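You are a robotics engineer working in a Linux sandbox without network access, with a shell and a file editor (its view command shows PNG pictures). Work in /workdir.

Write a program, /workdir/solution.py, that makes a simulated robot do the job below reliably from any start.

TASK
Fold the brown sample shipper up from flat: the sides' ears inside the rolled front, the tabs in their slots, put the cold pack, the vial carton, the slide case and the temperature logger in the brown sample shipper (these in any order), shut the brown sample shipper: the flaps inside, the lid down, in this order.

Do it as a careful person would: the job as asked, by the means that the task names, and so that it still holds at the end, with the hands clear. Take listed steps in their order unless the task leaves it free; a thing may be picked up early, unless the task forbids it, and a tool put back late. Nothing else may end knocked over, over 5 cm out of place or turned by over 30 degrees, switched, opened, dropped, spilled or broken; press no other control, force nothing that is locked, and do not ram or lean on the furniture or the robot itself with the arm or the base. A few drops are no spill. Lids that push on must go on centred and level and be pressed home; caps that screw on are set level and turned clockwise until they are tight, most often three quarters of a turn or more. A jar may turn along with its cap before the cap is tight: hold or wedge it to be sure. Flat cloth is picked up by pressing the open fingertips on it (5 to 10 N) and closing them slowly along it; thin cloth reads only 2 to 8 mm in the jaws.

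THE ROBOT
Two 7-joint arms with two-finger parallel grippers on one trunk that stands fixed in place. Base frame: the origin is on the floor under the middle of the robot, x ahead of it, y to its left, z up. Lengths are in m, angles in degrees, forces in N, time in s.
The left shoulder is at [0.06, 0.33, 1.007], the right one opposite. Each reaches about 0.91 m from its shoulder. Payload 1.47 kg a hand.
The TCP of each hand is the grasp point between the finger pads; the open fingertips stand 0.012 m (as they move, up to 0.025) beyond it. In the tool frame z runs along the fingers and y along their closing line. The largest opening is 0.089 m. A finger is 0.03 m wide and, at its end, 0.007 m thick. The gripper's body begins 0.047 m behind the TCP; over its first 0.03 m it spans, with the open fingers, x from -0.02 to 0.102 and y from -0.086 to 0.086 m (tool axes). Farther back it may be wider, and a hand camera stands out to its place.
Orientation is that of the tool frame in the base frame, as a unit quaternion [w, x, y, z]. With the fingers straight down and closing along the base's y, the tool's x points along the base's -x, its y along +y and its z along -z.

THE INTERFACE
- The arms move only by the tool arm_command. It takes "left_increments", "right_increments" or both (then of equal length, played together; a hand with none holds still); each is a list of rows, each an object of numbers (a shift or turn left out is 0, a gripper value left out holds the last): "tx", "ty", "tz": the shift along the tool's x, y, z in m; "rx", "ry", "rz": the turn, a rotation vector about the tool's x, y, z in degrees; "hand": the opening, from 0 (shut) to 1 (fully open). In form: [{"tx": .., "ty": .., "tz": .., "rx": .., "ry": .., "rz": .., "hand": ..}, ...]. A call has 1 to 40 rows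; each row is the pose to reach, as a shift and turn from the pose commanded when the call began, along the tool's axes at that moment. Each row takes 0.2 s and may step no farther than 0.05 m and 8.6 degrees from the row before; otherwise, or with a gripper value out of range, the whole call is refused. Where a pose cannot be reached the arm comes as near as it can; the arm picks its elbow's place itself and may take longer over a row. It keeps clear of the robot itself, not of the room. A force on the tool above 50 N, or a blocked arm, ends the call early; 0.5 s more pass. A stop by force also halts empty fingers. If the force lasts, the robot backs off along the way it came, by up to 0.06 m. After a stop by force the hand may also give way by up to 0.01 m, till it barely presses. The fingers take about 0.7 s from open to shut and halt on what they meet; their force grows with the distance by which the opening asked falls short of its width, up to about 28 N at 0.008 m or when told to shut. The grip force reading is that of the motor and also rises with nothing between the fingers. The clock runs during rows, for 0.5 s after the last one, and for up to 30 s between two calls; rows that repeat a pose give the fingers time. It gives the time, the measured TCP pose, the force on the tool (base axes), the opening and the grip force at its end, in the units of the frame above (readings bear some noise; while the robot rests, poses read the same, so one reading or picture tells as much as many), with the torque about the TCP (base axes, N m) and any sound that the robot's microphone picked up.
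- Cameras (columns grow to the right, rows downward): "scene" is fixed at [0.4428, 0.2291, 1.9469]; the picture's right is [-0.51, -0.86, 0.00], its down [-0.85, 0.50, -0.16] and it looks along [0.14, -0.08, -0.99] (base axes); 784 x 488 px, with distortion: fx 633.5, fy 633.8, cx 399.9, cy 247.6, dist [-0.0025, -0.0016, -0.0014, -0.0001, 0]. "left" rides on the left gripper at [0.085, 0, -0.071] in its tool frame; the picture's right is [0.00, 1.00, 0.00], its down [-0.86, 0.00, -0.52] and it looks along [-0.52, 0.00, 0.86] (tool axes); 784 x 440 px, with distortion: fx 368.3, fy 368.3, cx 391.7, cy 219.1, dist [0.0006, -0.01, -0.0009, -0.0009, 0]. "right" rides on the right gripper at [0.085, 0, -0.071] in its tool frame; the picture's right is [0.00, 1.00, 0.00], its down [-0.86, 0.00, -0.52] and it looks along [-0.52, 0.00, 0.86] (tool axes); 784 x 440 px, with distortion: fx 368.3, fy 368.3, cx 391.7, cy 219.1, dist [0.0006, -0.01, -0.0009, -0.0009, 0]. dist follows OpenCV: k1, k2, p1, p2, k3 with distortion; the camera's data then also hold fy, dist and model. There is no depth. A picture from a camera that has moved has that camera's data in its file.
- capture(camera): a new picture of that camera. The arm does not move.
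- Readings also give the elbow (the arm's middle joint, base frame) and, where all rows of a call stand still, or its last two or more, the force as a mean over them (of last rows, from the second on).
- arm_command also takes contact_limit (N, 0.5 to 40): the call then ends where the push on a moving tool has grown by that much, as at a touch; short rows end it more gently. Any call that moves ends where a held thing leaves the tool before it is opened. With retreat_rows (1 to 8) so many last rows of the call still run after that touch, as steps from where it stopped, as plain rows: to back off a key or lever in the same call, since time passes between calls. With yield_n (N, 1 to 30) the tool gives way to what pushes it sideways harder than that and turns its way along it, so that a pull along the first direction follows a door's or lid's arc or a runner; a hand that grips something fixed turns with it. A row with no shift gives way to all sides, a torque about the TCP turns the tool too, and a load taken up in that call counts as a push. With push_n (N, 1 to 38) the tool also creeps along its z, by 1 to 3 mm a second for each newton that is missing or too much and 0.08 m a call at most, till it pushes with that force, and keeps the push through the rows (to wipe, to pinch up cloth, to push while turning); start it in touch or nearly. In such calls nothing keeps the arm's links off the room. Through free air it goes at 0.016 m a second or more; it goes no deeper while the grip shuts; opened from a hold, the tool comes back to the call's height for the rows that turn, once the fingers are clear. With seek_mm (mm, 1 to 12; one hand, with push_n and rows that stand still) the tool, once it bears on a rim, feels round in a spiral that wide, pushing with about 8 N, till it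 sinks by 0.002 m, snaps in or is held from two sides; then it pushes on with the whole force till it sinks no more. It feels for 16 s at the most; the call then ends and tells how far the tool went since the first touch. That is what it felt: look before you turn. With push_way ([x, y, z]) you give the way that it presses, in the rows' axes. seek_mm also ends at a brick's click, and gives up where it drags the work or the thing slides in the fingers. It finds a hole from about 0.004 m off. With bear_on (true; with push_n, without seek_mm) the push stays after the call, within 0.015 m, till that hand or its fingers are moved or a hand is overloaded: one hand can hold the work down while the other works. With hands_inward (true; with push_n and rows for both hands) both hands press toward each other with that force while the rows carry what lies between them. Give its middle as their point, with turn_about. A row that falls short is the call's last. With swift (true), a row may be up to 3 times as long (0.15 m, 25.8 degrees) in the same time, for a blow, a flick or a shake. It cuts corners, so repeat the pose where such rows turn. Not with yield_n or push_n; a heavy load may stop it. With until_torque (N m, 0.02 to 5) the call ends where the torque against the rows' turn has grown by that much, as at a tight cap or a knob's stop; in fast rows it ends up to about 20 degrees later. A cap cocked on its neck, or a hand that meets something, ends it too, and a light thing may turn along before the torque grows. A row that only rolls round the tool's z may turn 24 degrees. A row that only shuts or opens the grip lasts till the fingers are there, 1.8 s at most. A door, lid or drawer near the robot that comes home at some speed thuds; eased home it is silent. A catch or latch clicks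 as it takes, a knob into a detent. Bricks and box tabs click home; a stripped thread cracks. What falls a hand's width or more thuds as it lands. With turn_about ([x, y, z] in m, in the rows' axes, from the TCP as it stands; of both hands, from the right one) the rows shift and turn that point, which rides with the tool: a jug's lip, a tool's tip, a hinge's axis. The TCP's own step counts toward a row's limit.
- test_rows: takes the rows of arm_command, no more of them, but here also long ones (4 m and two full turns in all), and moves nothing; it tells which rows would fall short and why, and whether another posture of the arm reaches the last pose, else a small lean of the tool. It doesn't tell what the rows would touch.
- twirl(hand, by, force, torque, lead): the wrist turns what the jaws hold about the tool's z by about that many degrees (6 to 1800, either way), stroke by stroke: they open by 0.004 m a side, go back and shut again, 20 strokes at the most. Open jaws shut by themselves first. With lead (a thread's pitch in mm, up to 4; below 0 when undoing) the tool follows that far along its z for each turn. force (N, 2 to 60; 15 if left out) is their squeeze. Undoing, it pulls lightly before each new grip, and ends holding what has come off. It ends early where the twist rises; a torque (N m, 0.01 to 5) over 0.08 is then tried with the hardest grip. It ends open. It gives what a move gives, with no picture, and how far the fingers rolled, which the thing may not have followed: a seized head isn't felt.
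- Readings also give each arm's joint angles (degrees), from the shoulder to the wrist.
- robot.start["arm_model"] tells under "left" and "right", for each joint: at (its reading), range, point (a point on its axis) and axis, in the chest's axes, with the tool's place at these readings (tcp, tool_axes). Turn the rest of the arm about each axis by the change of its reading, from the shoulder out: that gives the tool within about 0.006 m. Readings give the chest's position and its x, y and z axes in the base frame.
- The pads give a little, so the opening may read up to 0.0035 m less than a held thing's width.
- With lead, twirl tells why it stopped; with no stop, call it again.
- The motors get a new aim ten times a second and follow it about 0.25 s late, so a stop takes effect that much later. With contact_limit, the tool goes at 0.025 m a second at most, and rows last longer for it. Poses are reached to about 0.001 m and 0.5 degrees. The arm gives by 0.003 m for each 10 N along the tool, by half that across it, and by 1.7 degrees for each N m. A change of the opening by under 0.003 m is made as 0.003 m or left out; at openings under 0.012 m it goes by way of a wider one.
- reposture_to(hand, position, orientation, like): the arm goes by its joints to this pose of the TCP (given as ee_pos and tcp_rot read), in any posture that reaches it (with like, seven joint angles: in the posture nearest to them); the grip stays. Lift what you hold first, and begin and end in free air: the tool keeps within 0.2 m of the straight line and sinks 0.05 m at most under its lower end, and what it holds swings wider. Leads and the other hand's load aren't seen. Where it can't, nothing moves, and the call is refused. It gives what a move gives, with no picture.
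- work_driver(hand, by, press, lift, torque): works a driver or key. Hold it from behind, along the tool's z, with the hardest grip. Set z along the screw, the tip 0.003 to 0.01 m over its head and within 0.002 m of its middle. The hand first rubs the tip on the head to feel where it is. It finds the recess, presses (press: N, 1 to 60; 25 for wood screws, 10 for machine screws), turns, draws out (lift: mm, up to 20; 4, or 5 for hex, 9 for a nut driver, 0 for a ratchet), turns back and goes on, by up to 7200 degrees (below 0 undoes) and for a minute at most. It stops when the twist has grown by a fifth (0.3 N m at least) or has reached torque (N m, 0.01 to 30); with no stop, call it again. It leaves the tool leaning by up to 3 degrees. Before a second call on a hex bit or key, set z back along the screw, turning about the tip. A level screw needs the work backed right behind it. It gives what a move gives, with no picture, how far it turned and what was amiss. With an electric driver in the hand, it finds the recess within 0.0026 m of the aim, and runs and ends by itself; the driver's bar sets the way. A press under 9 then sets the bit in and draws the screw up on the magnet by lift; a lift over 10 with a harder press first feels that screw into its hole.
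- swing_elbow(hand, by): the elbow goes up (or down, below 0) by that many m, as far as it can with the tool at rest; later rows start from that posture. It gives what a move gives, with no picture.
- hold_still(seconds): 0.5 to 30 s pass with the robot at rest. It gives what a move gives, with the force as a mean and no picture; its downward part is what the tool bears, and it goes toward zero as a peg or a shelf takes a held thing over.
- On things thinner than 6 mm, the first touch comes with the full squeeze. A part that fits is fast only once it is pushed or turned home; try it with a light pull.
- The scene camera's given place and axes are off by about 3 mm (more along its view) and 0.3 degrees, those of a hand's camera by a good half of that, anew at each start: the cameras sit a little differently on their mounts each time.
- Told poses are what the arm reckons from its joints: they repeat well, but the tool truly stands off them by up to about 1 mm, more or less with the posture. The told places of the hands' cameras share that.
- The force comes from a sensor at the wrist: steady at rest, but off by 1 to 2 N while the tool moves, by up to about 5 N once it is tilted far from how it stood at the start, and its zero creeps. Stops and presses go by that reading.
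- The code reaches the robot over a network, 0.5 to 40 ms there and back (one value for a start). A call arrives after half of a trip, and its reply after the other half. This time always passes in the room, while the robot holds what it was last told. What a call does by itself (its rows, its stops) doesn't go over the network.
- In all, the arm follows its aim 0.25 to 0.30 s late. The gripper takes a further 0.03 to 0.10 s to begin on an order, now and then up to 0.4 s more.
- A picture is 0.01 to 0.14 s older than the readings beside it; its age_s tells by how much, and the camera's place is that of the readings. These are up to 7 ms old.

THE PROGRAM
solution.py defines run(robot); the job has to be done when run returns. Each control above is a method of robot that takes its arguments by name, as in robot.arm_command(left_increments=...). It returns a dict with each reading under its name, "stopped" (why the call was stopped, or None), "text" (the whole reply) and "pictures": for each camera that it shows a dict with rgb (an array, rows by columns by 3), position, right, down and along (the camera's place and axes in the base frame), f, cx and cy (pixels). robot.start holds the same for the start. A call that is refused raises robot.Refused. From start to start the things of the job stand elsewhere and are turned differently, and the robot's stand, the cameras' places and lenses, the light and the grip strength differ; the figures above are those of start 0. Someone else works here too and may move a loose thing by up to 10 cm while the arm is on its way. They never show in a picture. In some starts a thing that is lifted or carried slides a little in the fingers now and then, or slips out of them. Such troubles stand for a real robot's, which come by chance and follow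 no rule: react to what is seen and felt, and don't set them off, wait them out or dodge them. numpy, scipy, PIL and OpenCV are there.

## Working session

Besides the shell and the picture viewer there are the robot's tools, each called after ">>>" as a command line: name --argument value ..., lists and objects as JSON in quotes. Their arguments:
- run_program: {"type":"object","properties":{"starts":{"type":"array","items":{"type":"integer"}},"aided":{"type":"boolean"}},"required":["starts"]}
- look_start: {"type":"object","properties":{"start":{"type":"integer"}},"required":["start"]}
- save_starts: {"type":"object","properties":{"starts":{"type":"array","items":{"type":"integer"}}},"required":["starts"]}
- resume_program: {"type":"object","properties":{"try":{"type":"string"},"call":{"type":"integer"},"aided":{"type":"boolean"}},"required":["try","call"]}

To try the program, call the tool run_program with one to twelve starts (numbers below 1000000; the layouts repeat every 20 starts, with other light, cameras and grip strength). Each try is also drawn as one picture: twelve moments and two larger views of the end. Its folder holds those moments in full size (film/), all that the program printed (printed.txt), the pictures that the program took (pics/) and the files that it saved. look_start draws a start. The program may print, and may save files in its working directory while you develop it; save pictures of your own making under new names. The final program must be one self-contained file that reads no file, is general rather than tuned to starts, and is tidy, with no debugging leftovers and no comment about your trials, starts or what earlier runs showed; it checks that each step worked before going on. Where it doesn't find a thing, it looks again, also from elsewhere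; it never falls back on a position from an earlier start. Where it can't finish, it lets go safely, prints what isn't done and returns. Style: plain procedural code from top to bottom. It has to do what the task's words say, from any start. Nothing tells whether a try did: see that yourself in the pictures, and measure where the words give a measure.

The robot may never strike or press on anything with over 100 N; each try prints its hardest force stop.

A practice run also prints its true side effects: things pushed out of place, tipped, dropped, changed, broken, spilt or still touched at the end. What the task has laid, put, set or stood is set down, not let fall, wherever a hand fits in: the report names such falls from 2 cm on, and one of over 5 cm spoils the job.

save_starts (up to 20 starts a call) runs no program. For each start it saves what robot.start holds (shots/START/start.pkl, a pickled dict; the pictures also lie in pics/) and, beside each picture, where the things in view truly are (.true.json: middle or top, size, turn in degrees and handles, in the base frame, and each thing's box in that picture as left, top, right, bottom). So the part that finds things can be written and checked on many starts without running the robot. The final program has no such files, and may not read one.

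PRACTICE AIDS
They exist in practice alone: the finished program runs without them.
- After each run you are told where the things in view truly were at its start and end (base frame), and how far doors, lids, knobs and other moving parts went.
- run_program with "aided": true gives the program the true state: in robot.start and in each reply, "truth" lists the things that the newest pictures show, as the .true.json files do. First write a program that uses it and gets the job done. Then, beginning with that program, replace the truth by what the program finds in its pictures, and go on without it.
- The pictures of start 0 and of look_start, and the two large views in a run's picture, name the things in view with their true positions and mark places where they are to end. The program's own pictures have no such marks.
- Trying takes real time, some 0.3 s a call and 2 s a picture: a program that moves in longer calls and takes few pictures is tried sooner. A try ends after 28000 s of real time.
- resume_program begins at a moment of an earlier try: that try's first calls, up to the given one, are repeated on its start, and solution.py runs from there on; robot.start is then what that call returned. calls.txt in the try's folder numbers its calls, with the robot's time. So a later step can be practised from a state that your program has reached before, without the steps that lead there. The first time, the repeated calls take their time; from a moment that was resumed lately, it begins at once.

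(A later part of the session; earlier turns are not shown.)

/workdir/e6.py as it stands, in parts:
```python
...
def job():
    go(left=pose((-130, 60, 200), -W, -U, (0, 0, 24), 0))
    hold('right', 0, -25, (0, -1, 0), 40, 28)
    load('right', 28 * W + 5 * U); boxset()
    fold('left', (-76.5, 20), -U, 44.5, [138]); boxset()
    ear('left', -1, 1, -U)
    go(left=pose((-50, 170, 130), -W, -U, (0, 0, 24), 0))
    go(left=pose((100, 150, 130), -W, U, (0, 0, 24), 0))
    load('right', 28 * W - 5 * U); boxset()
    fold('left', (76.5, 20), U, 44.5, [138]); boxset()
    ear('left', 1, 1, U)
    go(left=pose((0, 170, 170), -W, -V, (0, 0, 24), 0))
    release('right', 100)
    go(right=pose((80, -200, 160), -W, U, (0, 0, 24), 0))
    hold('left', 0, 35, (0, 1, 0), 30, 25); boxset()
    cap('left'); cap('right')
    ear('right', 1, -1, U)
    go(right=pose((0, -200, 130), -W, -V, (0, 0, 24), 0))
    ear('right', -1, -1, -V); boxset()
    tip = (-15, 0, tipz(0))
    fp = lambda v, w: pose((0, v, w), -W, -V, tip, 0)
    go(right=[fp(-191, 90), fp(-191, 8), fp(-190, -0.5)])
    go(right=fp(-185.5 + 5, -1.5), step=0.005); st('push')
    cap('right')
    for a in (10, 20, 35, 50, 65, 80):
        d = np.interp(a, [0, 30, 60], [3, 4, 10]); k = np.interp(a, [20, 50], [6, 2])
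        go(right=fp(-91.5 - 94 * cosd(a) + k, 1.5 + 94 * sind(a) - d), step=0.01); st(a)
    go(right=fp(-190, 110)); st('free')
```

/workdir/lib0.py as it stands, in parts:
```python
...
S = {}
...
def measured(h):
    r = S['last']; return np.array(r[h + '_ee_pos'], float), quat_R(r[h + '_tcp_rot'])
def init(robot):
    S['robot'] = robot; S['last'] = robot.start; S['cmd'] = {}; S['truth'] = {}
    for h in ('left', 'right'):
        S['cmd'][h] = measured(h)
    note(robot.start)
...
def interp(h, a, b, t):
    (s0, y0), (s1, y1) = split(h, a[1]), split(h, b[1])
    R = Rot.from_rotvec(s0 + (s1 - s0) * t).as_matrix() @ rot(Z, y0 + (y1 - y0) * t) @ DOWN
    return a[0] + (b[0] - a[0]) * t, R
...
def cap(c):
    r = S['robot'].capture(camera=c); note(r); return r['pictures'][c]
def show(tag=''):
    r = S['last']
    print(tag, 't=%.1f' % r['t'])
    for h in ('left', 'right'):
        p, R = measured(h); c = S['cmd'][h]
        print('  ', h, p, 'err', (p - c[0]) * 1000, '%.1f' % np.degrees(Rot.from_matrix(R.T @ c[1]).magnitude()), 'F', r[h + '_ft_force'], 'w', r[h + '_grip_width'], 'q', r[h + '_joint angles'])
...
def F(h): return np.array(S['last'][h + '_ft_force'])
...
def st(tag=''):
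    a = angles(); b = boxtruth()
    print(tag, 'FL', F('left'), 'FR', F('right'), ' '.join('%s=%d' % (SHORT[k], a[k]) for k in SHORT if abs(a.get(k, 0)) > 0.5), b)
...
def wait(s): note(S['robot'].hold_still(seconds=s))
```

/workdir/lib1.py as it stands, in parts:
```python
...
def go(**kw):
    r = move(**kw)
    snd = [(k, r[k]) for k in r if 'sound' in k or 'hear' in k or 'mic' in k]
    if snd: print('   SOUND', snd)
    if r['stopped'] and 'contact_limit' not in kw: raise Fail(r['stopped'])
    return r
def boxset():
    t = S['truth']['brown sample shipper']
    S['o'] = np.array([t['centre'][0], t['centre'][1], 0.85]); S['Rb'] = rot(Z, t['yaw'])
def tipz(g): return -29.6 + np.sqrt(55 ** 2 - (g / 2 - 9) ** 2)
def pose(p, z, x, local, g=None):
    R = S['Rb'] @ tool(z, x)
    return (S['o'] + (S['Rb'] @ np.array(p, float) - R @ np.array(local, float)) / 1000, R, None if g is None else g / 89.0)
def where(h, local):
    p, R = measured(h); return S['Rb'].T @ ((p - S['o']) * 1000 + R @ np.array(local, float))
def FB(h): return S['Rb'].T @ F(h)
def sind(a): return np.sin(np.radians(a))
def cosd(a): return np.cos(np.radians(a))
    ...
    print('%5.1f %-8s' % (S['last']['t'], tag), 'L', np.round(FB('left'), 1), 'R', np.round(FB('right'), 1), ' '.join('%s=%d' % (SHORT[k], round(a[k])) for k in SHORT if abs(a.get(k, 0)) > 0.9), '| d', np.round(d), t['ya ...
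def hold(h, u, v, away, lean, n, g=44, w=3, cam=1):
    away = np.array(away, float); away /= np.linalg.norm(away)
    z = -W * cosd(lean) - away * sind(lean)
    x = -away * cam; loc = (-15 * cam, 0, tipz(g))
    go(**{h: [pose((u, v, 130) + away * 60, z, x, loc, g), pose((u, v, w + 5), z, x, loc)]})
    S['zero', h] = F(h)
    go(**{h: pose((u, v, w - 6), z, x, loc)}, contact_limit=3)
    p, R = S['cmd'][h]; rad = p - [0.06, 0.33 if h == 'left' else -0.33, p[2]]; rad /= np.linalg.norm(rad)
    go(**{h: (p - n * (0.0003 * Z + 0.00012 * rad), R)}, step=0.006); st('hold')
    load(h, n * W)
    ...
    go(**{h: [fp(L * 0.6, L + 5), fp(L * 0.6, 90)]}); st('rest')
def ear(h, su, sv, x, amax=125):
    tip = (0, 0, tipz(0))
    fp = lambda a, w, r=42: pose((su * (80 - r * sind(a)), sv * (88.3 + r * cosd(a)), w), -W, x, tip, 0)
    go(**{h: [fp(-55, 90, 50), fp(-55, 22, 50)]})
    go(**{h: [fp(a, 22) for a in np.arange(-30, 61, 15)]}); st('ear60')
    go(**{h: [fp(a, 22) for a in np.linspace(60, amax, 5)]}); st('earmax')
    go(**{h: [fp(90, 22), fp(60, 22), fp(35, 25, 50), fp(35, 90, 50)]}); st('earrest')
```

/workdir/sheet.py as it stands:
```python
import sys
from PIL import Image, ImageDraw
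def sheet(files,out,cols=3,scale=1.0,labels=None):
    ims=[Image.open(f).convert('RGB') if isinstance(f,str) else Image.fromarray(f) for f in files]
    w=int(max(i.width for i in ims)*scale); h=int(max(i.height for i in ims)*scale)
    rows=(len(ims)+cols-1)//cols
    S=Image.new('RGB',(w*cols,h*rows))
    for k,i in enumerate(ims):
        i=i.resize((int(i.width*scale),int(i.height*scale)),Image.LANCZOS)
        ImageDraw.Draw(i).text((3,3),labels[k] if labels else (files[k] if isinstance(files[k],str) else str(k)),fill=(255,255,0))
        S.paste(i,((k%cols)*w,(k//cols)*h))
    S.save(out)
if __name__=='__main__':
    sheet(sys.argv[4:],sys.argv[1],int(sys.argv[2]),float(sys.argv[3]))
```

>>> resume_program --try "runs/016_start19" --call 33 --aided true

```text
start 19: the program ran to its end; ended at 63 s after 16 calls; force stops 0; side effects: shipper is still touched; shipper right side is still touched; picture: runs/017_start19/film.png
truly, at the start (base frame, m): brown sample shipper middle [0.465, 0.198, 0.851], turned 0.0 degrees; cold pack middle [0.414, -0.04, 0.858], turned -74.0 degrees; brown sample shipper inside top [0.465, 0.2, 0.853], turned 0.0 degrees; vial carton middle [0.506, -0.083, 0.861], turned -88.0 degrees; slide case middle [0.571, -0.143, 0.858], turned -96.0 degrees; temperature logger middle [0.645, -0.132, 0.858], turned -81.0 degrees; brown sample shipper left side middle [0.366, 0.198, 0.851], turned to -0.0 degrees (shut 90.0, open 0.0); brown sample shipper inner wall middle [0.465, 0.033, 0.851], turned to 0.0 degrees (shut 90.0, open 0.0); brown sample shipper left front ear middle [0.366, 0.081, 0.851], turned to -0.0 degrees (shut 90.0, open 0.0); brown sample shipper wall top middle [0.465, 0.058, 0.851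], turned to 0.0 degrees (shut 90.0, open 0.0); brown sample shipper left back ear middle [0.366, 0.312, 0.851], turned to 0.0 degrees (shut 90.0, open 0.0); brown sample shipper front wall middle [0.465, 0.084, 0.851], turned to -0.0 degrees (shut 90.0, open 0.0); brown sample shipper back wall middle [0.465, 0.313, 0.851], turned to -0.0 degrees (shut 90.0, open 0.0); brown sample shipper right side middle [0.564, 0.198, 0.851], turned to 0.0 degrees (shut 90.0, open 0.0); brown sample shipper right front ear middle [0.564, 0.082, 0.851], turned to -0.0 degrees (shut 90.0, open 0.0); brown sample shipper left lid wing middle [0.375, 0.424, 0.851], turned to 0.0 degrees (shut 90.0, open 0.0)
truly, at the end (base frame, m): brown sample shipper middle [0.465, 0.198, 0.851], turned 0.0 degrees; cold pack middle [0.414, -0.04, 0.858], turned -74.0 degrees; brown sample shipper inside top [0.465, 0.199, 0.853], turned 0.0 degrees; vial carton middle [0.506, -0.083, 0.861], turned -88.0 degrees; slide case middle [0.571, -0.143, 0.858], turned -96.0 degrees; temperature logger middle [0.645, -0.132, 0.858], turned -81.0 degrees; brown sample shipper right side middle [0.565, 0.198, 0.853], turned to 3.1 degrees (shut 90.0, open 0.0); brown sample shipper front wall middle [0.465, 0.083, 0.852], turned to 0.4 degrees (shut 90.0, open 0.0); brown sample shipper left side middle [0.366, 0.198, 0.852], turned to 2.4 degrees (shut 90.0, open 0.0); brown sample shipper right back ear middle [0.564, 0.311, 0.853], turned to 0.1 degrees (shut 90.0, open 0.0); brown sample shipper wall top middle [0.465, 0.058, 0.852], turned to -0.0 degrees (shut 90.0, open 0.0); brown sample shipper left front ear middle [0.366, 0.081, 0.852], turned to 0.1 degrees (shut 90.0, open 0.0); brown sample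 shipper right front ear middle [0.564, 0.081, 0.853], turned to 0.0 degrees (shut 90.0, open 0.0); brown sample shipper inner wall middle [0.465, 0.032, 0.852], turned to -0.0 degrees (shut 90.0, open 0.0); brown sample shipper back wall middle [0.465, 0.312, 0.851], turned to 0.1 degrees (shut 90.0, open 0.0); used pipette tip middle [0.667, 0.093, 0.853], turned -160.0 degrees
truly, parts that move: brown sample shipper left side turns from 90 (shut) to 0 (open) degrees: -0 at the start, -0.1 to 16.6 on the way, 2.4 at the end; brown sample shipper inner wall turns from 90 (shut) to 0 (open) degrees: 0 at the start, 0 to 0 on the way, -0 at the end; brown sample shipper left front ear turns from 90 (shut) to 0 (open) degrees: -0 at the start, -0 to 0.1 on the way, 0.1 at the end; brown sample shipper wall top turns from 90 (shut) to 0 (open) degrees: 0 at the start, 0 to 0 on the way, -0 at the end; brown sample shipper left back ear turns from 90 (shut) to 0 (open) degrees: 0 at the start, 0 to 0.2 on the way, 0.2 at the end; brown sample shipper front wall turns from 90 (shut) to 0 (open) degrees: -0 at the start, -0 to 0.4 on the way, 0.4 at the end; brown sample shipper back wall turns from 90 (shut) to 0 (open) degrees: -0 at the start, -0 to 0.1 on the way, 0.1 at the end; brown sample shipper right side turns from 90 (shut) to 0 (open) degrees: 0 at the start, 0 to 3.1 on the way, 3.1 at the end
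0.  0.6] R [-1.4 -1.9 29.2] LS=2 | d [0. 0. 1.] -2.0 0
([[-30.7, -25.0, 0.6], [22.0, -23.3, 2.0]], 46.699999999999996)
 51.0          L [9.4 0.2 0.6] R [-1.4 -1.9 29.2] LS=2 | d [0. 0. 1.] -2.0 0
([[-30.6, -25.1, 0.6], [22.0, -23.3, 2.0]], 46.699999999999996)
 52.0          L [ 8.  -0.1  0.4] R [-1.5 -1.9 29.3] LS=2 | d [0. 0. 1.] -2.0 0
([[-30.7, -25.0, 0.6], [21.9, -23.2, 2.0]], 46.699999999999996)
 52.8 1        L [10.3 -0.  -0.1] R [-1.5 -2.  29.3] LS=2 | d [0. 0. 1.] -2.0 0
([[-30.7, -25.0, 0.6], [21.9, -23.2, 2.0]], 46.699999999999996) [0.04, -0.18, 0.12]
 54.1 2        L [10.8  0.7  0. ] R [-1.1 -1.1 29.5] LS=2 | d [-1. -0.  1.] -1.0 0
([[-31.2, -25.2, 0.4], [21.2, -23.4, 1.7]], 46.4) [0.05, -0.15, 0.14]
 54.9 3        L [12.   1.4  0.2] R [-1.4 -1.4 29.6] LS=2 RS=1 | d [-1. -0.  1.] -1.0 0
([[-31.4, -25.3, 0.4], [21.0, -23.2, 1.7]], 46.4) [0.05, -0.14, 0.16]
 55.7 4        L [13.1  1.3  0.1] R [-2.  -1.6 29.9] LS=2 RS=1 | d [-2. -0.  1.] -1.0 0
([[-32.0, -25.3, 0.7], [20.3, -23.2, 1.9]], 46.4) [0.02, -0.14, 0.18]
 56.5 5        L [13.7  0.9  0.3] R [-2.8 -1.9 30.1] LS=2 RS=1 | d [-3. -0.  1.] -1.0 0
([[-32.3, -25.2, 0.7], [20.0, -23.1, 1.9]], 46.4) [0.02, -0.14, 0.13]
 57.3 6        L [14.3  1.4  0.2] R [-3.1 -1.8 30.2] LS=2 RS=1 | d [-3. -0.  1.] -1.0 0
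([[-32.6, -25.0, 0.7], [19.8, -22.9, 1.8]], 46.4) [0.01, -0.1, 0.15]
 58.1 7        L [14.3  1.4  0.3] R [-3.9 -2.3 30.2] LS=2 RS=2 | d [-4.  1.  1.] -1.0 0
([[-33.2, -24.9, 0.7], [19.2, -22.7, 1.6]], 46.4) [0.01, -0.02, 0.15]
 58.8 8        L [14.7  1.4 -0.6] R [-4.2 -2.4 30.2] LS=2 RS=2 | d [-5.  1.  1.] 0.0 0
([[-33.4, -24.7, 0.8], [18.9, -22.5, 1.7]], 46.4) [0.04, 0.03, 0.17]
 59.6 9        L [15.7  2.6 -0.7] R [-4.5 -2.7 30.6] LS=2 RS=2 | d [-5.  1.  1.] 0.0 0
([[-33.5, -24.7, 0.7], [18.9, -22.4, 1.6]], 46.4) [0.05, 0.05, 0.18]
 60.4 10       L [16.   2.6 -0.6] R [-4.8 -2.6 30.5] LS=2 RS=3 | d [-6.  1.  1.] 0.0 0
([[-34.3, -24.8, 0.8], [18.4, -22.5, 1.5]], 46.699999999999996) [0.02, 0.1, 0.18]
 61.2 11       L [17.1  3.1 -0.3] R [-5.3 -3.  30.9] LS=2 RS=3 | d [-7.  1.  1.] 0.0 0
([[-34.7, -24.7, 0.9], [17.9, -22.4, 1.5]], 46.699999999999996) [0.03, 0.14, 0.22]
 62.0 12       L [17.2  2.9 -0.4] R [-5.7 -3.1 31.1] LS=2 RS=3 | d [-7.  1.  1.] 0.0 0
([[-35.3, -24.6, 0.9], [17.3, -22.2, 1.5]], 46.699999999999996) [0.01, 0.17, 0.23]
 62.7 13       L [17.4  2.6 -0.3] R [-6.1 -3.2 31.3] LS=2 RS=3 | d [-8.  1.  1.] 0.0 0
([[-35.7, -24.5, 0.8], [17.0, -22.1, 1.4]], 46.699999999999996) [0.02, 0.2, 0.23]
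```

```bash
cd /workdir; d=$(ls runs | tail -1); echo $d; head -60 runs/$d/printed.txt | cut -c1-220
```

```text
017_start19
t: 48.9
left_ee_pos: [0.6094, 0.2122, 0.875]
left_tcp_rot: [0.0, 1.0, -0.017, 0.007]
left_ft_force: [9.6, -0.3, 0.5]
left_wrist_torque: [0.02, -0.29, 0.01]
left_grip_width: 0.0
left_gripper_force: 19.9
left_joint angles: [56.0, 33.0, -52.2, 102.2, 30.1, 59.0, -9.4]
left_elbow: [0.1988, 0.198, 1.2348]
right_ee_pos: [0.4671, 0.1686, 0.8788]
right_tcp_rot: [-0.242, 0.658, 0.663, 0.26]
right_ft_force: [-1.5, -1.9, 29.2]
right_wrist_torque: [0.06, -0.22, 0.08]
right_grip_width: 0.0467
right_gripper_force: 6.9
right_joint angles: [54.9, 25.8, -9.9, 107.8, 70.2, 32.2, -100.6]
right_elbow: [0.1678, -0.1929, 1.2478]
left joints allow a turn about the tool's z of: [180.0, -200.0]
chest position: [-0.0003, -0.0001, 1.0069]
chest axes: [[1.0, 0.0, 0.0002], [0.0, 1.0, 0.0002], [-0.0002, -0.0002, 1.0]]
 50.0          L [9.6 0.  0.6] R [-1.4 -1.9 29.2] LS=2 | d [0. 0. 1.] -2.0 0
([[-30.7, -25.0, 0.6], [22.0, -23.3, 2.0]], 46.699999999999996)
 51.0          L [9.4 0.2 0.6] R [-1.4 -1.9 29.2] LS=2 | d [0. 0. 1.] -2.0 0
([[-30.6, -25.1, 0.6], [22.0, -23.3, 2.0]], 46.699999999999996)
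 52.0          L [ 8.  -0.1  0.4] R [-1.5 -1.9 29.3] LS=2 | d [0. 0. 1.] -2.0 0
([[-30.7, -25.0, 0.6], [21.9, -23.2, 2.0]], 46.699999999999996)
 52.8 1        L [10.3 -0.  -0.1] R [-1.5 -2.  29.3] LS=2 | d [0. 0. 1.] -2.0 0
([[-30.7, -25.0, 0.6], [21.9, -23.2, 2.0]], 46.699999999999996) [0.04, -0.18, 0.12]
 54.1 2        L [10.8  0.7  0. ] R [-1.1 -1.1 29.5] LS=2 | d [-1. -0.  1.] -1.0 0
([[-31.2, -25.2, 0.4], [21.2, -23.4, 1.7]], 46.4) [0.05, -0.15, 0.14]
 54.9 3        L [12.   1.4  0.2] R [-1.4 -1.4 29.6] LS=2 RS=1 | d [-1. -0.  1.] -1.0 0
([[-31.4, -25.3, 0.4], [21.0, -23.2, 1.7]], 46.4) [0.05, -0.14, 0.16]
 55.7 4        L [13.1  1.3  0.1] R [-2.  -1.6 29.9] LS=2 RS=1 | d [-2. -0.  1.] -1.0 0
([[-32.0, -25.3, 0.7], [20.3, -23.2, 1.9]], 46.4) [0.02, -0.14, 0.18]
 56.5 5        L [13.7  0.9  0.3] R [-2.8 -1.9 30.1] LS=2 RS=1 | d [-3. -0.  1.] -1.0 0
([[-32.3, -25.2, 0.7], [20.0, -23.1, 1.9]], 46.4) [0.02, -0.14, 0.13]
 57.3 6        L [14.3  1.4  0.2] R [-3.1 -1.8 30.2] LS=2 RS=1 | d [-3. -0.  1.] -1.0 0
([[-32.6, -25.0, 0.7], [19.8, -22.9, 1.8]], 46.4) [0.01, -0.1, 0.15]
 58.1 7        L [14.3  1.4  0.3] R [-3.9 -2.3 30.2] LS=2 RS=2 | d [-4.  1.  1.] -1.0 0
([[-33.2, -24.9, 0.7], [19.2, -22.7, 1.6]], 46.4) [0.01, -0.02, 0.15]
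 58.8 8        L [14.7  1.4 -0.6] R [-4.2 -2.4 30.2] LS=2 RS=2 | d [-5.  1.  1.] 0.0 0
([[-33.4, -24.7, 0.8], [18.9, -22.5, 1.7]], 46.4) [0.04, 0.03, 0.17]
 59.6 9        L [15.7  2.6 -0.7] R [-4.5 -2.7 30.6] LS=2 RS=2 | d [-5.  1.  1.] 0.0 0
([[-33.5, -24.7, 0.7], [18.9, -22.4, 1.6]], 46.4) [0.05, 0.05, 0.18]
 60.4 10       L [16.   2.6 -0.6] R [-4.8 -2.6 30.5] LS=2 RS=3 | d [-6.  1.  1.] 0.0 0
([[-34.3, -24.8, 0.8], [18.4, -22.5, 1.5]], 46.699999999999996) [0.02, 0.1, 0.18]
 61.2 11       L [17.1  3.1 -0.3] R [-5.3 -3.  30.9] LS=2 RS=3 | d [-7.  1.  1.] 0.0 0
([[-34.7, -24.7, 0.9], [17.9, -22.4, 1.5]], 46.699999999999996) [0.03, 0.14, 0.22]
 62.0 12       L [17.2  2.9 -0.4] R [-5.7 -3.1 31.1] LS=2 RS=3 | d [-7.  1.  1.] 0.0 0
([[-35.3, -24.6, 0.9], [17.3, -22.2, 1.5]], 46.699999999999996) [0.01, 0.17, 0.23]
 62.7 13       L [17.4  2.6 -0.3] R [-6.1 -3.2 31.3] LS=2 RS=3 | d [-8.  1.  1.] 0.0 0
([[-35.7, -24.5, 0.8], [17.0, -22.1, 1.4]], 46.699999999999996) [0.02, 0.2, 0.23]
```

```bash
cd /workdir
python3 - <<'E'
s=open('lib1.py').read()
a=s.index('def hold('); b=s.index('def ear(')
s=s[:a]+'''OTHER = {'left': 'right', 'right': 'left'}
def shifted(h, d):
    p, R = S['cmd'][h]; return (p + S['Rb'] @ np.array(d, float) / 1000, R)
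def hold(h, u, v, away, lean, n, g=0, w=3, cam=1, high=130):
    away = np.array(away, float); away /= np.linalg.norm(away)
    z = -W * cosd(lean) - away * sind(lean)
    x = -away * cam; loc = (-15 * cam, 0, tipz(g))
    go(**{h: [pose((u, v, high), z, x, loc, g), pose((u, v, w + 5), z, x, loc)]})
    f0 = F(h)
    go(**{h: pose((u, v, w - 6), z, x, loc)}, contact_limit=3)
    p, R = S['cmd'][h]; rad = p - [0.06, 0.33 if h == 'left' else -0.33, p[2]]; rad /= np.linalg.norm(rad)
    way = -Z - 0.25 * rad; d = n * 0.00035
    go(**{h: (p + way * d, R)}, step=0.004); st('hold')
    d *= np.clip(n / max(1, (F(h) - f0)[2]), 0.7, 2.6)
    go(**{h: (p + way * d, R)}, step=0.003); st('hold')
def release(h, up=60):
    p, R = measured(h)
    go(**{h: [(p + Z * 0.003, R)]}, step=0.01)
    go(**{h: [(p + Z * up / 1000, R)]})
def fold(h, hinge, out, L, amax, push=17, r=None, slide=(0, 0, 0)):
    hinge = np.array(list(hinge) + [0.0]); out = np.array(out, float); tip = (-15, 0, tipz(0)); o = OTHER[h]
    fp = lambda d, w, g=None: pose(hinge + out * d + W * w, -W, out, tip, g)
    tp = lambda: np.round([(where(h, tip) - hinge) @ out, where(h, tip)[2]], 1)
    go(**{h: [fp(L + 8, 90, 0), fp(L + 8, 8), fp(L + 5, -0.5)]})
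    f0 = FB(h); d = L - 3; pre = 9
    for i in range(6):
        go(**{h: fp(d, -1), o: shifted(o, out * pre)}, step=0.002); st('push %s' % tp())
        f = (FB(h) - f0) @ out
        if f > push - 1.5: break
        more = min(4, (push - f) * 0.45); d -= more; pre = more * 0.7
    edge = tp()[0]; k = (edge - d) / f
    go(**{h: [fp(d - L * (1 - cosd(a)), -1 + (L + 4) * sind(a)) for a in (9, 18, 27)]}); st('lift %s' % tp())
    hinge = hinge + out * (edge - L) + np.array(slide, float)
    go(**{h: [fp(L + 8, 16), fp(L + 7, -0.3)]}); st('free')
    r = r or L - 9
    def arc(a):
        s, co = sind(a), cosd(a)
        kk = k * np.interp(a, [20, 60], [11, 5]); d = np.interp(a, [0, 50, 85], [7, 7, 10])
        if a <= 90: return fp(L * co + 1.5 * s - kk, 1.5 + L * s - 1.5 * co - d)
        return fp(r * co + 1.5 * s - kk * s, 1.5 + r * s - 1.5 * co + kk * co)
    go(**{h: arc(8)}, step=0.004); st('in %s' % tp())
    last = 8
    for a in [45] + list(amax):
        go(**{h: [arc(b) for b in np.linspace(last, a, int(abs(a - last) / 10) + 2)[1:]]}); last = a; st(a)
    go(**{h: [fp(L * 0.6, L + 5), fp(L * 0.6, 90)]}); st('rest')
'''+s[b:]
open('lib1.py','w').write(s)
s=open('e6.py').read()
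a=s.index("    go(left=pose((-130, 60"); b=s.index("    release('right'")
s=s[:a]+'''    go(left=pose((-130, 60, 200), -W, -U, (0, 0, 24), 0))
    hold('right', 25, -15, (0, -1, 0), 40, 26); boxset()
    fold('left', (-76.5, -10), -U, 44.5, [138], slide=(0, 30, 0)); boxset()
    ear('left', -1, 1, -U)
    go(left=pose((-50, 170, 130), -W, -U, (0, 0, 24), 0))
    go(left=pose((100, 150, 130), -W, U, (0, 0, 24), 0))
    release('right', 20); boxset()
    hold('right', -20, -15, (0, -1, 0), 40, 26, high=20); boxset()
    fold('left', (76.5, -10), U, 44.5, [138], slide=(0, 30, 0)); boxset()
    ear('left', 1, 1, U)
    go(left=pose((0, 170, 170), -W, -V, (0, 0, 24), 0))
'''+s[b:].replace("30, 25); boxset()","30, 20); boxset()")
open('e6.py','w').write(s)
E
cat lib0.py lib1.py e6.py > solution.py
```

```text
(no output)
```

>>> run_program --starts '[19]' --aided true

```text
start 19: the program ran to its end; ended at 109 s after 72 calls; force stops 0; side effects: shipper is still touched; picture: runs/018_start19/film.png
truly, at the start (base frame, m): brown sample shipper middle [0.465, 0.198, 0.851], turned 0.0 degrees; cold pack middle [0.414, -0.04, 0.858], turned -74.0 degrees; brown sample shipper inside top [0.465, 0.2, 0.853], turned 0.0 degrees; vial carton middle [0.506, -0.083, 0.861], turned -88.0 degrees; slide case middle [0.571, -0.143, 0.858], turned -96.0 degrees; temperature logger middle [0.645, -0.132, 0.858], turned -81.0 degrees; brown sample shipper left side middle [0.366, 0.198, 0.851], turned to -0.0 degrees (shut 90.0, open 0.0); brown sample shipper inner wall middle [0.465, 0.033, 0.851], turned to 0.0 degrees (shut 90.0, open 0.0); brown sample shipper left front ear middle [0.366, 0.081, 0.851], turned to -0.0 degrees (shut 90.0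, open 0.0); brown sample shipper wall top middle [0.465, 0.058, 0.851], turned to 0.0 degrees (shut 90.0, open 0.0); brown sample shipper left back ear middle [0.366, 0.312, 0.851], turned to 0.0 degrees (shut 90.0, open 0.0); brown sample shipper front wall middle [0.465, 0.084, 0.851], turned to -0.0 degrees (shut 90.0, open 0.0); brown sample shipper back wall middle [0.465, 0.313, 0.851], turned to -0.0 degrees (shut 90.0, open 0.0); brown sample shipper right side middle [0.564, 0.198, 0.851], turned to 0.0 degrees (shut 90.0, open 0.0); brown sample shipper right front ear middle [0.564, 0.082, 0.851], turned to -0.0 degrees (shut 90.0, open 0.0); brown sample shipper left lid wing middle [0.375, 0.424, 0.851], turned to 0.0 degrees (shut 90.0, open 0.0)
truly, at the end (base frame, m): brown sample shipper middle [0.47, 0.202, 0.851], turned -1.0 degrees; cold pack middle [0.414, -0.04, 0.858], turned -74.0 degrees; brown sample shipper inside top [0.47, 0.203, 0.853], turned -1.0 degrees; vial carton middle [0.506, -0.083, 0.861], turned -88.0 degrees; slide case middle [0.571, -0.143, 0.858], turned -96.0 degrees; temperature logger middle [0.645, -0.132, 0.858], turned -81.0 degrees; brown sample shipper back wall middle [0.472, 0.316, 0.851], turned to 0.1 degrees (shut 90.0, open 0.0); brown sample shipper left back ear middle [0.408, 0.299, 0.882], turned to 72.0 degrees (shut 90.0, open 0.0); brown sample shipper right back ear middle [0.535, 0.297, 0.882], turned to 72.5 degrees (shut 90.0, open 0.0); brown sample shipper left side middle [0.385, 0.203, 0.872], turned to 66.3 degrees (shut 90.0, open 0.0); brown sample shipper right side middle [0.556, 0.201, 0.872], turned to 65.7 degrees (shut 90.0, open 0.0); brown sample shipper inner wall middle [0.468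, 0.045, 0.886], turned to 0.5 degrees (shut 90.0, open 0.0); brown sample shipper wall top middle [0.468, 0.066, 0.87], turned to 15.8 degrees (shut 90.0, open 0.0); brown sample shipper left front ear middle [0.408, 0.106, 0.883], turned to 71.7 degrees (shut 90.0, open 0.0); brown sample shipper right front ear middle [0.53, 0.104, 0.883], turned to 72.1 degrees (shut 90.0, open 0.0); brown sample shipper front wall middle [0.468, 0.089, 0.86], turned to 21.7 degrees (shut 90.0, open 0.0)
truly, parts that move: brown sample shipper left side turns from 90 (shut) to 0 (open) degrees: -0 at the start, -0.1 to 136.3 on the way, 66.3 at the end; brown sample shipper inner wall turns from 90 (shut) to 0 (open) degrees: 0 at the start, 0 to 14.1 on the way, 0.5 at the end; brown sample shipper left front ear turns from 90 (shut) to 0 (open) degrees: -0 at the start, -3 to 143.2 on the way, 71.7 at the end; brown sample shipper wall top turns from 90 (shut) to 0 (open) degrees: 0 at the start, 0 to 39.2 on the way, 15.8 at the end; brown sample shipper left back ear turns from 90 (shut) to 0 (open) degrees: 0 at the start, -3 to 143.8 on the way, 72 at the end; brown sample shipper front wall turns from 90 (shut) to 0 (open) degrees: -0 at the start, -0 to 54.2 on the way, 21.7 at the end; brown sample shipper back wall turns from 90 (shut) to 0 (open) degrees: -0 at the start, -0 to 0.1 on the way, 0.1 at the end; brown sample shipper right side turns from 90 (shut) to 0 (open) degrees: 0 at the start, 0 to 135.8 on the way, 65.7 at the end
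 58.6 rest     L [-0.3 -0.9 -0.2] R [-9.  -3.  29.8] LS=65 RS=68 RFe=-1 LBe=72 RBe=-1 | d [4. 1. 1.] -1.0 0
 62.2 ear60    L [-0.   0.3 -0.3] R [-8.3 -2.4 29.1] LS=65 RS=80 RFe=-1 LBe=72 RBe=83 | d [0. 0. 1.] -1.0 0
 63.8 earmax   L [-0.7  0.1  0.1] R [-8.2 -2.  29. ] LS=65 RS=65 RFe=-1 LBe=72 RBe=144 | d [0. 0. 1.] -1.0 0
 65.3 earrest  L [-0.5 -0.7  0.2] R [-8.3 -2.6 29.1] LS=65 RS=65 RFe=-1 LBe=72 RBe=73 | d [0. 0. 1.] -1.0 0
 79.1 hold     L [-2.8 -0.  16.3] R [0.2 0.  0.1] LS=65 RS=65 RFe=-1 LBe=72 RBe=73 | d [1. 0. 1.] -1.0 0
 79.9 hold     L [-1.8 -0.5 18. ] R [0.4 0.  0.1] LS=65 RS=65 RFe=-1 LBe=72 RBe=73 | d [1. 0. 1.] -1.0 0
 83.9 ear60    L [-1.9 -0.3 18.2] R [ 0.3 -0.9 -0.5] LS=65 RS=80 RFe=81 LBe=72 RBe=73 | d [0. 0. 1.] -1.0 0
 85.6 earmax   L [-1.7 -0.5 18. ] R [-0.2 -0.4  0.5] LS=65 RS=66 RFe=142 LBe=72 RBe=73 | d [0. 0. 1.] -1.0 0
 87.4 earrest  L [-2.1 -0.3 18.2] R [0.3 0.2 0. ] LS=65 RS=66 RFe=72 LBe=72 RBe=73 | d [0. 0. 1.] -1.0 0
 94.1 ear60    L [-1.6 -0.6 17.9] R [-0.1 -1.2 -0.1] LS=82 RS=66 LFe=83 RFe=72 LBe=72 RBe=73 | d [0. 0. 1.] -1.0 0
 95.7 earmax   L [-1.6 -0.5 17.8] R [ 0.2 -0.4  0. ] LS=67 RS=66 LFe=143 RFe=72 LBe=72 RBe=73 | d [0. 0. 1.] -1.0 0
 98.1 earrest  L [-2.  -0.2 18.4] R [ 0.5 -0.2 -0.3] LS=66 RS=66 LFe=72 RFe=72 LBe=72 RBe=73 | d [0. 0. 1.] -1.0 0
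101.0 push     L [-1.2  0.3 18. ] R [ -3.5 -10.    7.1] LS=66 RS=66 LFe=72 RFe=72 LBe=72 RBe=72 | d [0. 0. 1.] -1.0 0
102.1 10       L [-1.8  1.8 18.4] R [-0.5 -8.3  0. ] LS=66 RS=66 LFe=72 RFe=72 LBe=72 RBe=72 FW=4 WT=3 IW=3 | d [-0.  2.  1.] -1.0 0
103.0 20       L [-1.8  2.1 18.1] R [-0.3 -8.1  1.4] LS=66 RS=66 LFe=72 RFe=72 LBe=72 RBe=72 FW=8 WT=10 IW=9 | d [-0.  2.  1.] -1.0 0
104.2 35       L [-1.8  2.1 18.2] R [ 0.3 -6.3  1.6] LS=66 RS=66 LFe=72 RFe=72 LBe=72 RBe=72 FW=19 WT=15 IW=13 | d [-0.  2.  1.] -1.0 0
105.4 50       L [-1.8  2.  18. ] R [ 0.4 -4.6  2.5] LS=66 RS=66 LFe=72 RFe=72 LBe=72 RBe=72 FW=27 WT=25 IW=14 | d [-0.  2.  1.] -1.0 0
106.6 65       L [-1.9  1.9 18.2] R [-0.  -2.9  1.5] LS=66 RS=66 LFe=72 RFe=72 LBe=72 RBe=72 FW=38 WT=36 IW=14 | d [-0.  2.  1.] -1.0 0
107.8 80       L [-1.9  1.9 18.4] R [ 0.6 -1.8  2. ] LS=66 RS=66 LFe=72 RFe=72 LBe=72 RBe=72 FW=54 WT=39 IW=12 | d [-0.  2.  1.] -1.0 0
109.1 free     L [-1.8  2.3 18.5] R [ 0.3 -0.2 -0.2] LS=66 RS=66 LFe=72 RFe=72 LBe=72 RBe=72 FW=22 WT=16 | d [-0.  2.  1.] -1.0 0
109.1 end      L [-1.8  2.3 18.5] R [ 0.3 -0.2 -0.2] LS=66 RS=66 LFe=72 RFe=72 LBe=72 RBe=72 FW=22 WT=16 | d [-0.  2.  1.] -1.0 0
```

```bash
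cd /workdir; d=$(ls runs | tail -1); echo $d; head -30 runs/$d/printed.txt
```

```text
018_start19
  7.9 hold     L [-0.3 -0.2  0.2] R [-1.2  0.1 10.5]  | d [0. 1. 1.] 0.0 0
  9.5 hold     L [-0.1 -0.2  0.2] R [-1.8 -1.1 23.9]  | d [0. 1. 1.] 0.0 0
 13.3 push [44.2 -1.2] L [-4.6 -0.2  1.5] R [ 9.7  4.8 20.9]  | d [0. 0. 1.] 0.0 0
 14.3 push [44.2 -1.4] L [-15.2   0.9   6.5] R [10.7  4.2 20.9]  | d [0. 0. 1.] 0.0 0
 15.0 push [44.1 -1.4] L [-17.7   0.7   7.5] R [10.6  4.1 21. ]  | d [0. 0. 1.] 0.0 0
 16.2 lift [40.2 17. ] L [-15.1  -0.8  -0.2] R [10.6  3.8 21.2] LS=24 | d [1. 0. 1.] 0.0 0
 17.2 free     L [ 0.  -0.5  0. ] R [ 6.7  1.3 23. ] LS=5 | d [1. 0. 1.] -1.0 0
 18.4 in [43.8 -2.5] L [-7.8 -0.8  0.2] R [ 7.2  1.1 22.6] LS=4 | d [1. 0. 1.] -1.0 0
 19.8 45       L [-9.5 -0.1  0.8] R [ 7.3  1.2 22.5] LS=40 | d [1. 0. 1.] -1.0 0
 22.4 138      L [-6.1 -0.9  5.4] R [ 7.4  1.3 22.5] LS=136 LFe=-3 LBe=-3 | d [1. 0. 1.] -1.0 0
 23.8 rest     L [-0.6 -0.5  0.2] R [ 6.8  0.7 23.1] LS=68 | d [1. 0. 1.] -1.0 0
 27.3 ear60    L [-0.1  0.5  0.1] R [ 6.5  1.1 22.6] LS=80 LBe=82 | d [-1. -0.  1.] -1.0 0
 28.9 earmax   L [-0.2  0.3  0.4] R [ 6.   0.3 23.1] LS=66 LBe=144 | d [-1. -0.  1.] -1.0 0
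 30.5 earrest  L [-0.2 -0.5  0.2] R [ 6.4  0.6 23. ] LS=65 LBe=72 | d [-1. -0.  1.] -1.0 0
 42.2 hold     L [-0.2 -0.1  0.6] R [ 0.1 -0.1  9.8] LS=65 LBe=72 | d [1. 0. 1.] -1.0 0
 44.0 hold     L [-0.1 -0.1  0.6] R [-2.1 -2.1 26.8] LS=65 LBe=72 | d [1. 0. 1.] -1.0 0
 48.0 push [45.2  0.8] L [ 9.9 -0.6  0.3] R [-13.4  -8.1  31.6] LS=65 RS=2 LBe=72 | d [0. 0. 1.] -1.0 0
 48.9 push [45.1  2.2] L [16.2 -1.3 -0.5] R [-15.4  -8.3  32. ] LS=65 RS=3 LBe=72 | d [0. 0. 1.] -1.0 0
 50.1 lift [38.  24.9] L [11.7 -0.3  1.2] R [-14.7  -7.9  31.4] LS=65 RS=33 LBe=72 | d [0. 0. 1.] -1.0 0
 51.2 free     L [-0.3 -0.1  0.6] R [-9.6 -3.8 30.1] LS=65 RS=11 LBe=72 | d [4. 1. 1.] -1.0 0
 52.4 in [45.9  4.5] L [14.4 -1.2  2.3] R [-9.5 -3.6 30. ] LS=65 RS=17 LBe=72 | d [4. 1. 1.] -1.0 0
 53.8 45       L [ 6.7 -0.8  0.8] R [-9.4 -3.3 29.8] LS=65 RS=52 LBe=72 | d [4. 1. 1.] -1.0 0
 56.4 138      L [ 5.8 -0.5  3.8] R [-9.2 -3.3 29.9] LS=65 RS=136 RFe=-2 LBe=72 RBe=-2 | d [4. 1. 1.] -1.0 0
 58.6 rest     L [-0.3 -0.9 -0.2] R [-9.  -3.  29.8] LS=65 RS=68 RFe=-1 LBe=72 RBe=-1 | d [4. 1. 1.] -1.0 0
 62.2 ear60    L [-0.   0.3 -0.3] R [-8.3 -2.4 29.1] LS=65 RS=80 RFe=-1 LBe=72 RBe=83 | d [0. 0. 1.] -1.0 0
 63.8 earmax   L [-0.7  0.1  0.1] R [-8.2 -2.  29. ] LS=65 RS=65 RFe=-1 LBe=72 RBe=144 | d [0. 0. 1.] -1.0 0
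 65.3 earrest  L [-0.5 -0.7  0.2] R [-8.3 -2.6 29.1] LS=65 RS=65 RFe=-1 LBe=72 RBe=73 | d [0. 0. 1.] -1.0 0
 79.1 hold     L [-2.8 -0.  16.3] R [0.2 0.  0.1] LS=65 RS=65 RFe=-1 LBe=72 RBe=73 | d [1. 0. 1.] -1.0 0
 79.9 hold     L [-1.8 -0.5 18. ] R [0.4 0.  0.1] LS=65 RS=65 RFe=-1 LBe=72 RBe=73 | d [1. 0. 1.] -1.0 0
 83.9 ear60    L [-1.9 -0.3 18.2] R [ 0.3 -0.9 -0.5] LS=65 RS=80 RFe=81 LBe=72 RBe=73 | d [0. 0. 1.] -1.0 0
```

```bash
cd /workdir && tail -5 runs/018_start19/calls.txt && cat > e8.py <<'E'
def run(robot):
    init(robot); boxset()
    try: job()
    except Fail as e: print('FAIL', e); show()
    cap('left'); cap('right'); cap('scene'); st('end')
def job():
    def lead(v, w, lean, g):
        return pose((0, v, w), (0, sind(lean), -cosd(lean)), U, (0, -g / 2, tipz(g)), g)
    def trail(v, w, lean, g):
        return pose((0, v, w), (0, sind(lean), -cosd(lean)), U, (0, g / 2, tipz(g)), g)
    go(right=lead(-200, 100, 25, 0))
    go(right=lead(-195, 33, 25, 0)); st('low')
    go(right=[lead(-170, 36, 25, 0), lead(-140, 55, 25, 0), lead(-115, 68, 25, 0)], step=0.012); st('A')
    go(right=[lead(-100, 72, 25, 14), lead(-92, 73, 25, 28), lead(-84, 73, 25, 40)], step=0.012); st('B0')
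    for v, w in ((-76, 70), (-68, 64), (-62, 56), (-58, 48)):
        go(right=lead(v, w, 25, 40), step=0.005); st('B')
        if w == 64: cap('right')
    cap('right')
    for w, lean in ((29, 17), (26, 9), (20, 0)):
        go(right=trail(-93, w, lean, 40), step=0.005, turn=4); st('C')
    cap('right')
    for g in (32, 24, 18, 13, 9, 0):
        r = go(right=[trail(-93 - max(0, 9.8 - g) / 2, 20, 0, g)] * 3); st('g%d' % g); print(r['right_grip_width'], r['right_gripper_force'])
        if g == 0: print(r['text'][:900])
    cap('right')
    p, R = S['cmd']['right']
    go(right=[(p, R, 0.4)] * 3); st('open')
    go(right=(p + Z * 0.1, R)); st('up')
    release('left'); wait(3); st('free')
E
cat lib0.py lib1.py e8.py > solution.py
```

```text
68 107.8 s arm_command
69 109.1 s arm_command
70 109.1 s capture
71 109.2 s capture
72 109.2 s capture
```

>>> resume_program --try "runs/018_start19" --call 69 --aided true

```text
start 19: the program ran to its end; ended at 130 s after 21 calls; force stops 0; side effects: shipper is still touched; shipper inner is still touched; picture: runs/019_start19/film.png
truly, at the start (base frame, m): brown sample shipper middle [0.465, 0.198, 0.851], turned 0.0 degrees; cold pack middle [0.414, -0.04, 0.858], turned -74.0 degrees; brown sample shipper inside top [0.465, 0.2, 0.853], turned 0.0 degrees; vial carton middle [0.506, -0.083, 0.861], turned -88.0 degrees; slide case middle [0.571, -0.143, 0.858], turned -96.0 degrees; temperature logger middle [0.645, -0.132, 0.858], turned -81.0 degrees; brown sample shipper left side middle [0.366, 0.198, 0.851], turned to -0.0 degrees (shut 90.0, open 0.0); brown sample shipper inner wall middle [0.465, 0.033, 0.851], turned to 0.0 degrees (shut 90.0, open 0.0); brown sample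 shipper left front ear middle [0.366, 0.081, 0.851], turned to -0.0 degrees (shut 90.0, open 0.0); brown sample shipper wall top middle [0.465, 0.058, 0.851], turned to 0.0 degrees (shut 90.0, open 0.0); brown sample shipper left back ear middle [0.366, 0.312, 0.851], turned to 0.0 degrees (shut 90.0, open 0.0); brown sample shipper front wall middle [0.465, 0.084, 0.851], turned to -0.0 degrees (shut 90.0, open 0.0); brown sample shipper back wall middle [0.465, 0.313, 0.851], turned to -0.0 degrees (shut 90.0, open 0.0); brown sample shipper right side middle [0.564, 0.198, 0.851], turned to 0.0 degrees (shut 90.0, open 0.0); brown sample shipper right front ear middle [0.564, 0.082, 0.851], turned to -0.0 degrees (shut 90.0, open 0.0); brown sample shipper left lid wing middle [0.375, 0.424, 0.851], turned to 0.0 degrees (shut 90.0, open 0.0)
truly, at the end (base frame, m): brown sample shipper middle [0.47, 0.202, 0.851], turned -1.0 degrees; cold pack middle [0.414, -0.04, 0.858], turned -74.0 degrees; brown sample shipper inside top [0.47, 0.203, 0.853], turned -1.0 degrees; vial carton middle [0.506, -0.083, 0.861], turned -88.0 degrees; slide case middle [0.571, -0.143, 0.858], turned -96.0 degrees; temperature logger middle [0.645, -0.132, 0.858], turned -81.0 degrees; brown sample shipper wall top middle [0.469, 0.113, 0.898], turned to 58.7 degrees (shut 90.0, open 0.0); brown sample shipper inner wall middle [0.469, 0.137, 0.908], turned to 12.1 degrees (shut 90.0, open 0.0); brown sample shipper front wall middle [0.469, 0.11, 0.874], turned to 89.5 degrees (shut 90.0, open 0.0); brown sample shipper right front ear middle [0.525, 0.123, 0.88], turned to 110.2 degrees (shut 90.0, open 0.0); brown sample shipper left front ear middle [0.412, 0.125, 0.88],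 turned to 112.9 degrees (shut 90.0, open 0.0); brown sample shipper left back ear middle [0.412, 0.299, 0.88], turned to 72.0 degrees (shut 90.0, open 0.0); brown sample shipper back wall middle [0.472, 0.316, 0.852], turned to 0.1 degrees (shut 90.0, open 0.0); brown sample shipper right back ear middle [0.53, 0.297, 0.879], turned to 72.5 degrees (shut 90.0, open 0.0); brown sample shipper left side middle [0.388, 0.203, 0.873], turned to 74.3 degrees (shut 90.0, open 0.0); brown sample shipper right side middle [0.552, 0.201, 0.874], turned to 76.1 degrees (shut 90.0, open 0.0)
truly, parts that move: brown sample shipper left side turns from 90 (shut) to 0 (open) degrees: -0 at the start, -0.1 to 136.3 on the way, 74.3 at the end; brown sample shipper inner wall turns from 90 (shut) to 0 (open) degrees: 0 at the start, 0 to 15.9 on the way, 12.1 at the end; brown sample shipper left front ear turns from 90 (shut) to 0 (open) degrees: -0 at the start, -3 to 143.2 on the way, 112.9 at the end; brown sample shipper wall top turns from 90 (shut) to 0 (open) degrees: 0 at the start, 0 to 58.7 on the way, 58.7 at the end; brown sample shipper left back ear turns from 90 (shut) to 0 (open) degrees: 0 at the start, -3 to 143.8 on the way, 72 at the end; brown sample shipper front wall turns from 90 (shut) to 0 (open) degrees: -0 at the start, -0 to 98 on the way, 89.5 at the end; brown sample shipper back wall turns from 90 (shut) to 0 (open) degrees: -0 at the start, -0 to 0.1 on the way, 0.1 at the end; brown sample shipper right side turns from 90 (shut) to 0 (open) degrees: 0 at the start, 0 to 135.8 on the way, 76.1 at the end
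113.8 low      L [-1.6  1.8 18.3] R [ 0.3 -0.2  0.1] LS=66 RS=66 LFe=72 RFe=72 LBe=72 RBe=72 FW=22 WT=16 | d [0. 0. 1.] -1.0 0
116.2 A        L [-1.6  2.  18.3] R [ 1.3 -2.   2. ] LS=66 RS=66 LFe=72 RFe=72 LBe=72 RBe=72 FW=47 WT=52 IW=10 | d [0. 0. 1.] -1.0 0
117.4 B0       L [-1.3  1.8 18.3] R [-0.5 -0.7  2.3] LS=65 RS=65 LFe=87 RFe=87 LBe=72 RBe=72 FW=77 WT=45 IW=7 | d [0. 0. 1.] -1.0 0
118.4 B        L [-1.5  1.7 18.2] R [-0.4 -1.2  3.1] LS=65 RS=65 LFe=96 RFe=96 LBe=72 RBe=72 FW=82 WT=46 IW=8 | d [0. 0. 1.] -1.0 0
119.4 B        L [-1.3  2.  18. ] R [ 0.1 -0.7  4.2] LS=66 RS=66 LFe=107 RFe=107 LBe=72 RBe=72 FW=88 WT=48 IW=9 | d [0. 0. 1.] -1.0 0
120.4 B        L [-1.6  1.6 18.2] R [-0.1  0.5  7.1] LS=70 RS=70 LFe=118 RFe=118 LBe=72 RBe=72 FW=94 WT=51 IW=10 | d [0. 0. 1.] -1.0 0
121.4 B        L [-0.8  1.8 17.8] R [-1.9 -1.  11.2] LS=74 RS=74 LFe=126 RFe=126 LBe=72 RBe=72 FW=98 WT=52 IW=12 | d [0. 0. 1.] -1.0 0
122.4 C        L [-0.7  1.5 17.6] R [-2.6  1.1 16.7] LS=75 RS=74 LFe=128 RFe=128 LBe=72 RBe=72 FW=98 WT=54 IW=14 | d [0. 0. 1.] -1.0 0
124.0 C        L [-0.8  1.7 17.2] R [-2.5  0.1 22. ] LS=76 RS=75 LFe=129 RFe=130 LBe=72 RBe=72 FW=97 WT=55 IW=16 | d [0. 0. 1.] -1.0 0
125.2 C        L [-1.2  1.7 17.6] R [ 0.7 -4.3  8.8] LS=74 RS=75 LFe=124 RFe=125 LBe=72 RBe=72 FW=97 WT=56 IW=9 | d [0. 0. 1.] -1.0 0
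126.4 g32      L [-1.1  2.  17.7] R [ 0.5 -5.2  8.7] LS=73 RS=75 LFe=118 RFe=116 LBe=72 RBe=72 FW=94 WT=52 IW=12 | d [0. 0. 1.] -1.0 0
0.0371 12.4
127.6 g24      L [-1.2  2.  17.6] R [ 0.8 -4.1  8.5] LS=75 RS=76 LFe=117 RFe=114 LBe=72 RBe=72 FW=93 WT=56 IW=13 | d [0. 0. 1.] -1.0 0
0.0323 14.1
128.8 g18      L [-1.4  1.8 18.1] R [2.4 0.  5.6] LS=75 RS=76 LFe=115 RFe=113 LBe=72 RBe=72 FW=91 WT=57 IW=13 | d [0. 0. 1.] -1.0 0
0.0323 13.6
STOP stopped in row 3 (right hand): the held thing left the tool; the commanded pose is now the measured one
FAIL stopped in row 3 (right hand): the held thing left the tool; the commanded pose is now the measured one
 t=130.3
   left [0.4699 0.2357 0.8817] err [0.  0.2 0.5] 0.1 F [-1.4, 0.6, 2.5] w 0.0 q [89.4, -39.0, -86.8, 138.6, -13.0, 43.1, -78.3]
   right [0.4708 0.1173 0.9014] err [0. 0. 0.] 0.0 F [1.0, -0.1, 1.8] w 0.0323 q [78.4, 35.8, -41.2, 87.5, 25.6, 65.5, 33.1]
130.3 end      L [-1.4  0.6  2.5] R [ 1.  -0.1  1.8] LS=74 RS=76 LFe=113 RFe=110 LBe=72 RBe=72 FW=90 WT=59 IW=12 | d [0. 0. 1.] -1.0 0
```

```bash
cd /workdir && ls runs/019_start19/pics runs/019_start19/film && python3 sheet.py v/a.png 2 1 $(ls runs/019_start19/pics/*.png | tail -6)
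```

```text
runs/019_start19/film:
00_0s.png
01_12s.png
02_22s.png
03_37s.png
04_48s.png
05_60s.png
06_77s.png
07_90s.png
08_101s.png
09_114s.png
10_128s.png
11_130s.png

runs/019_start19/pics:
096_right.json
096_right.png
100_right.json
100_right.png
104_right.json
104_right.png
110_left.json
110_left.png
111_right.json
111_right.png
112_scene.json
112_scene.png
```

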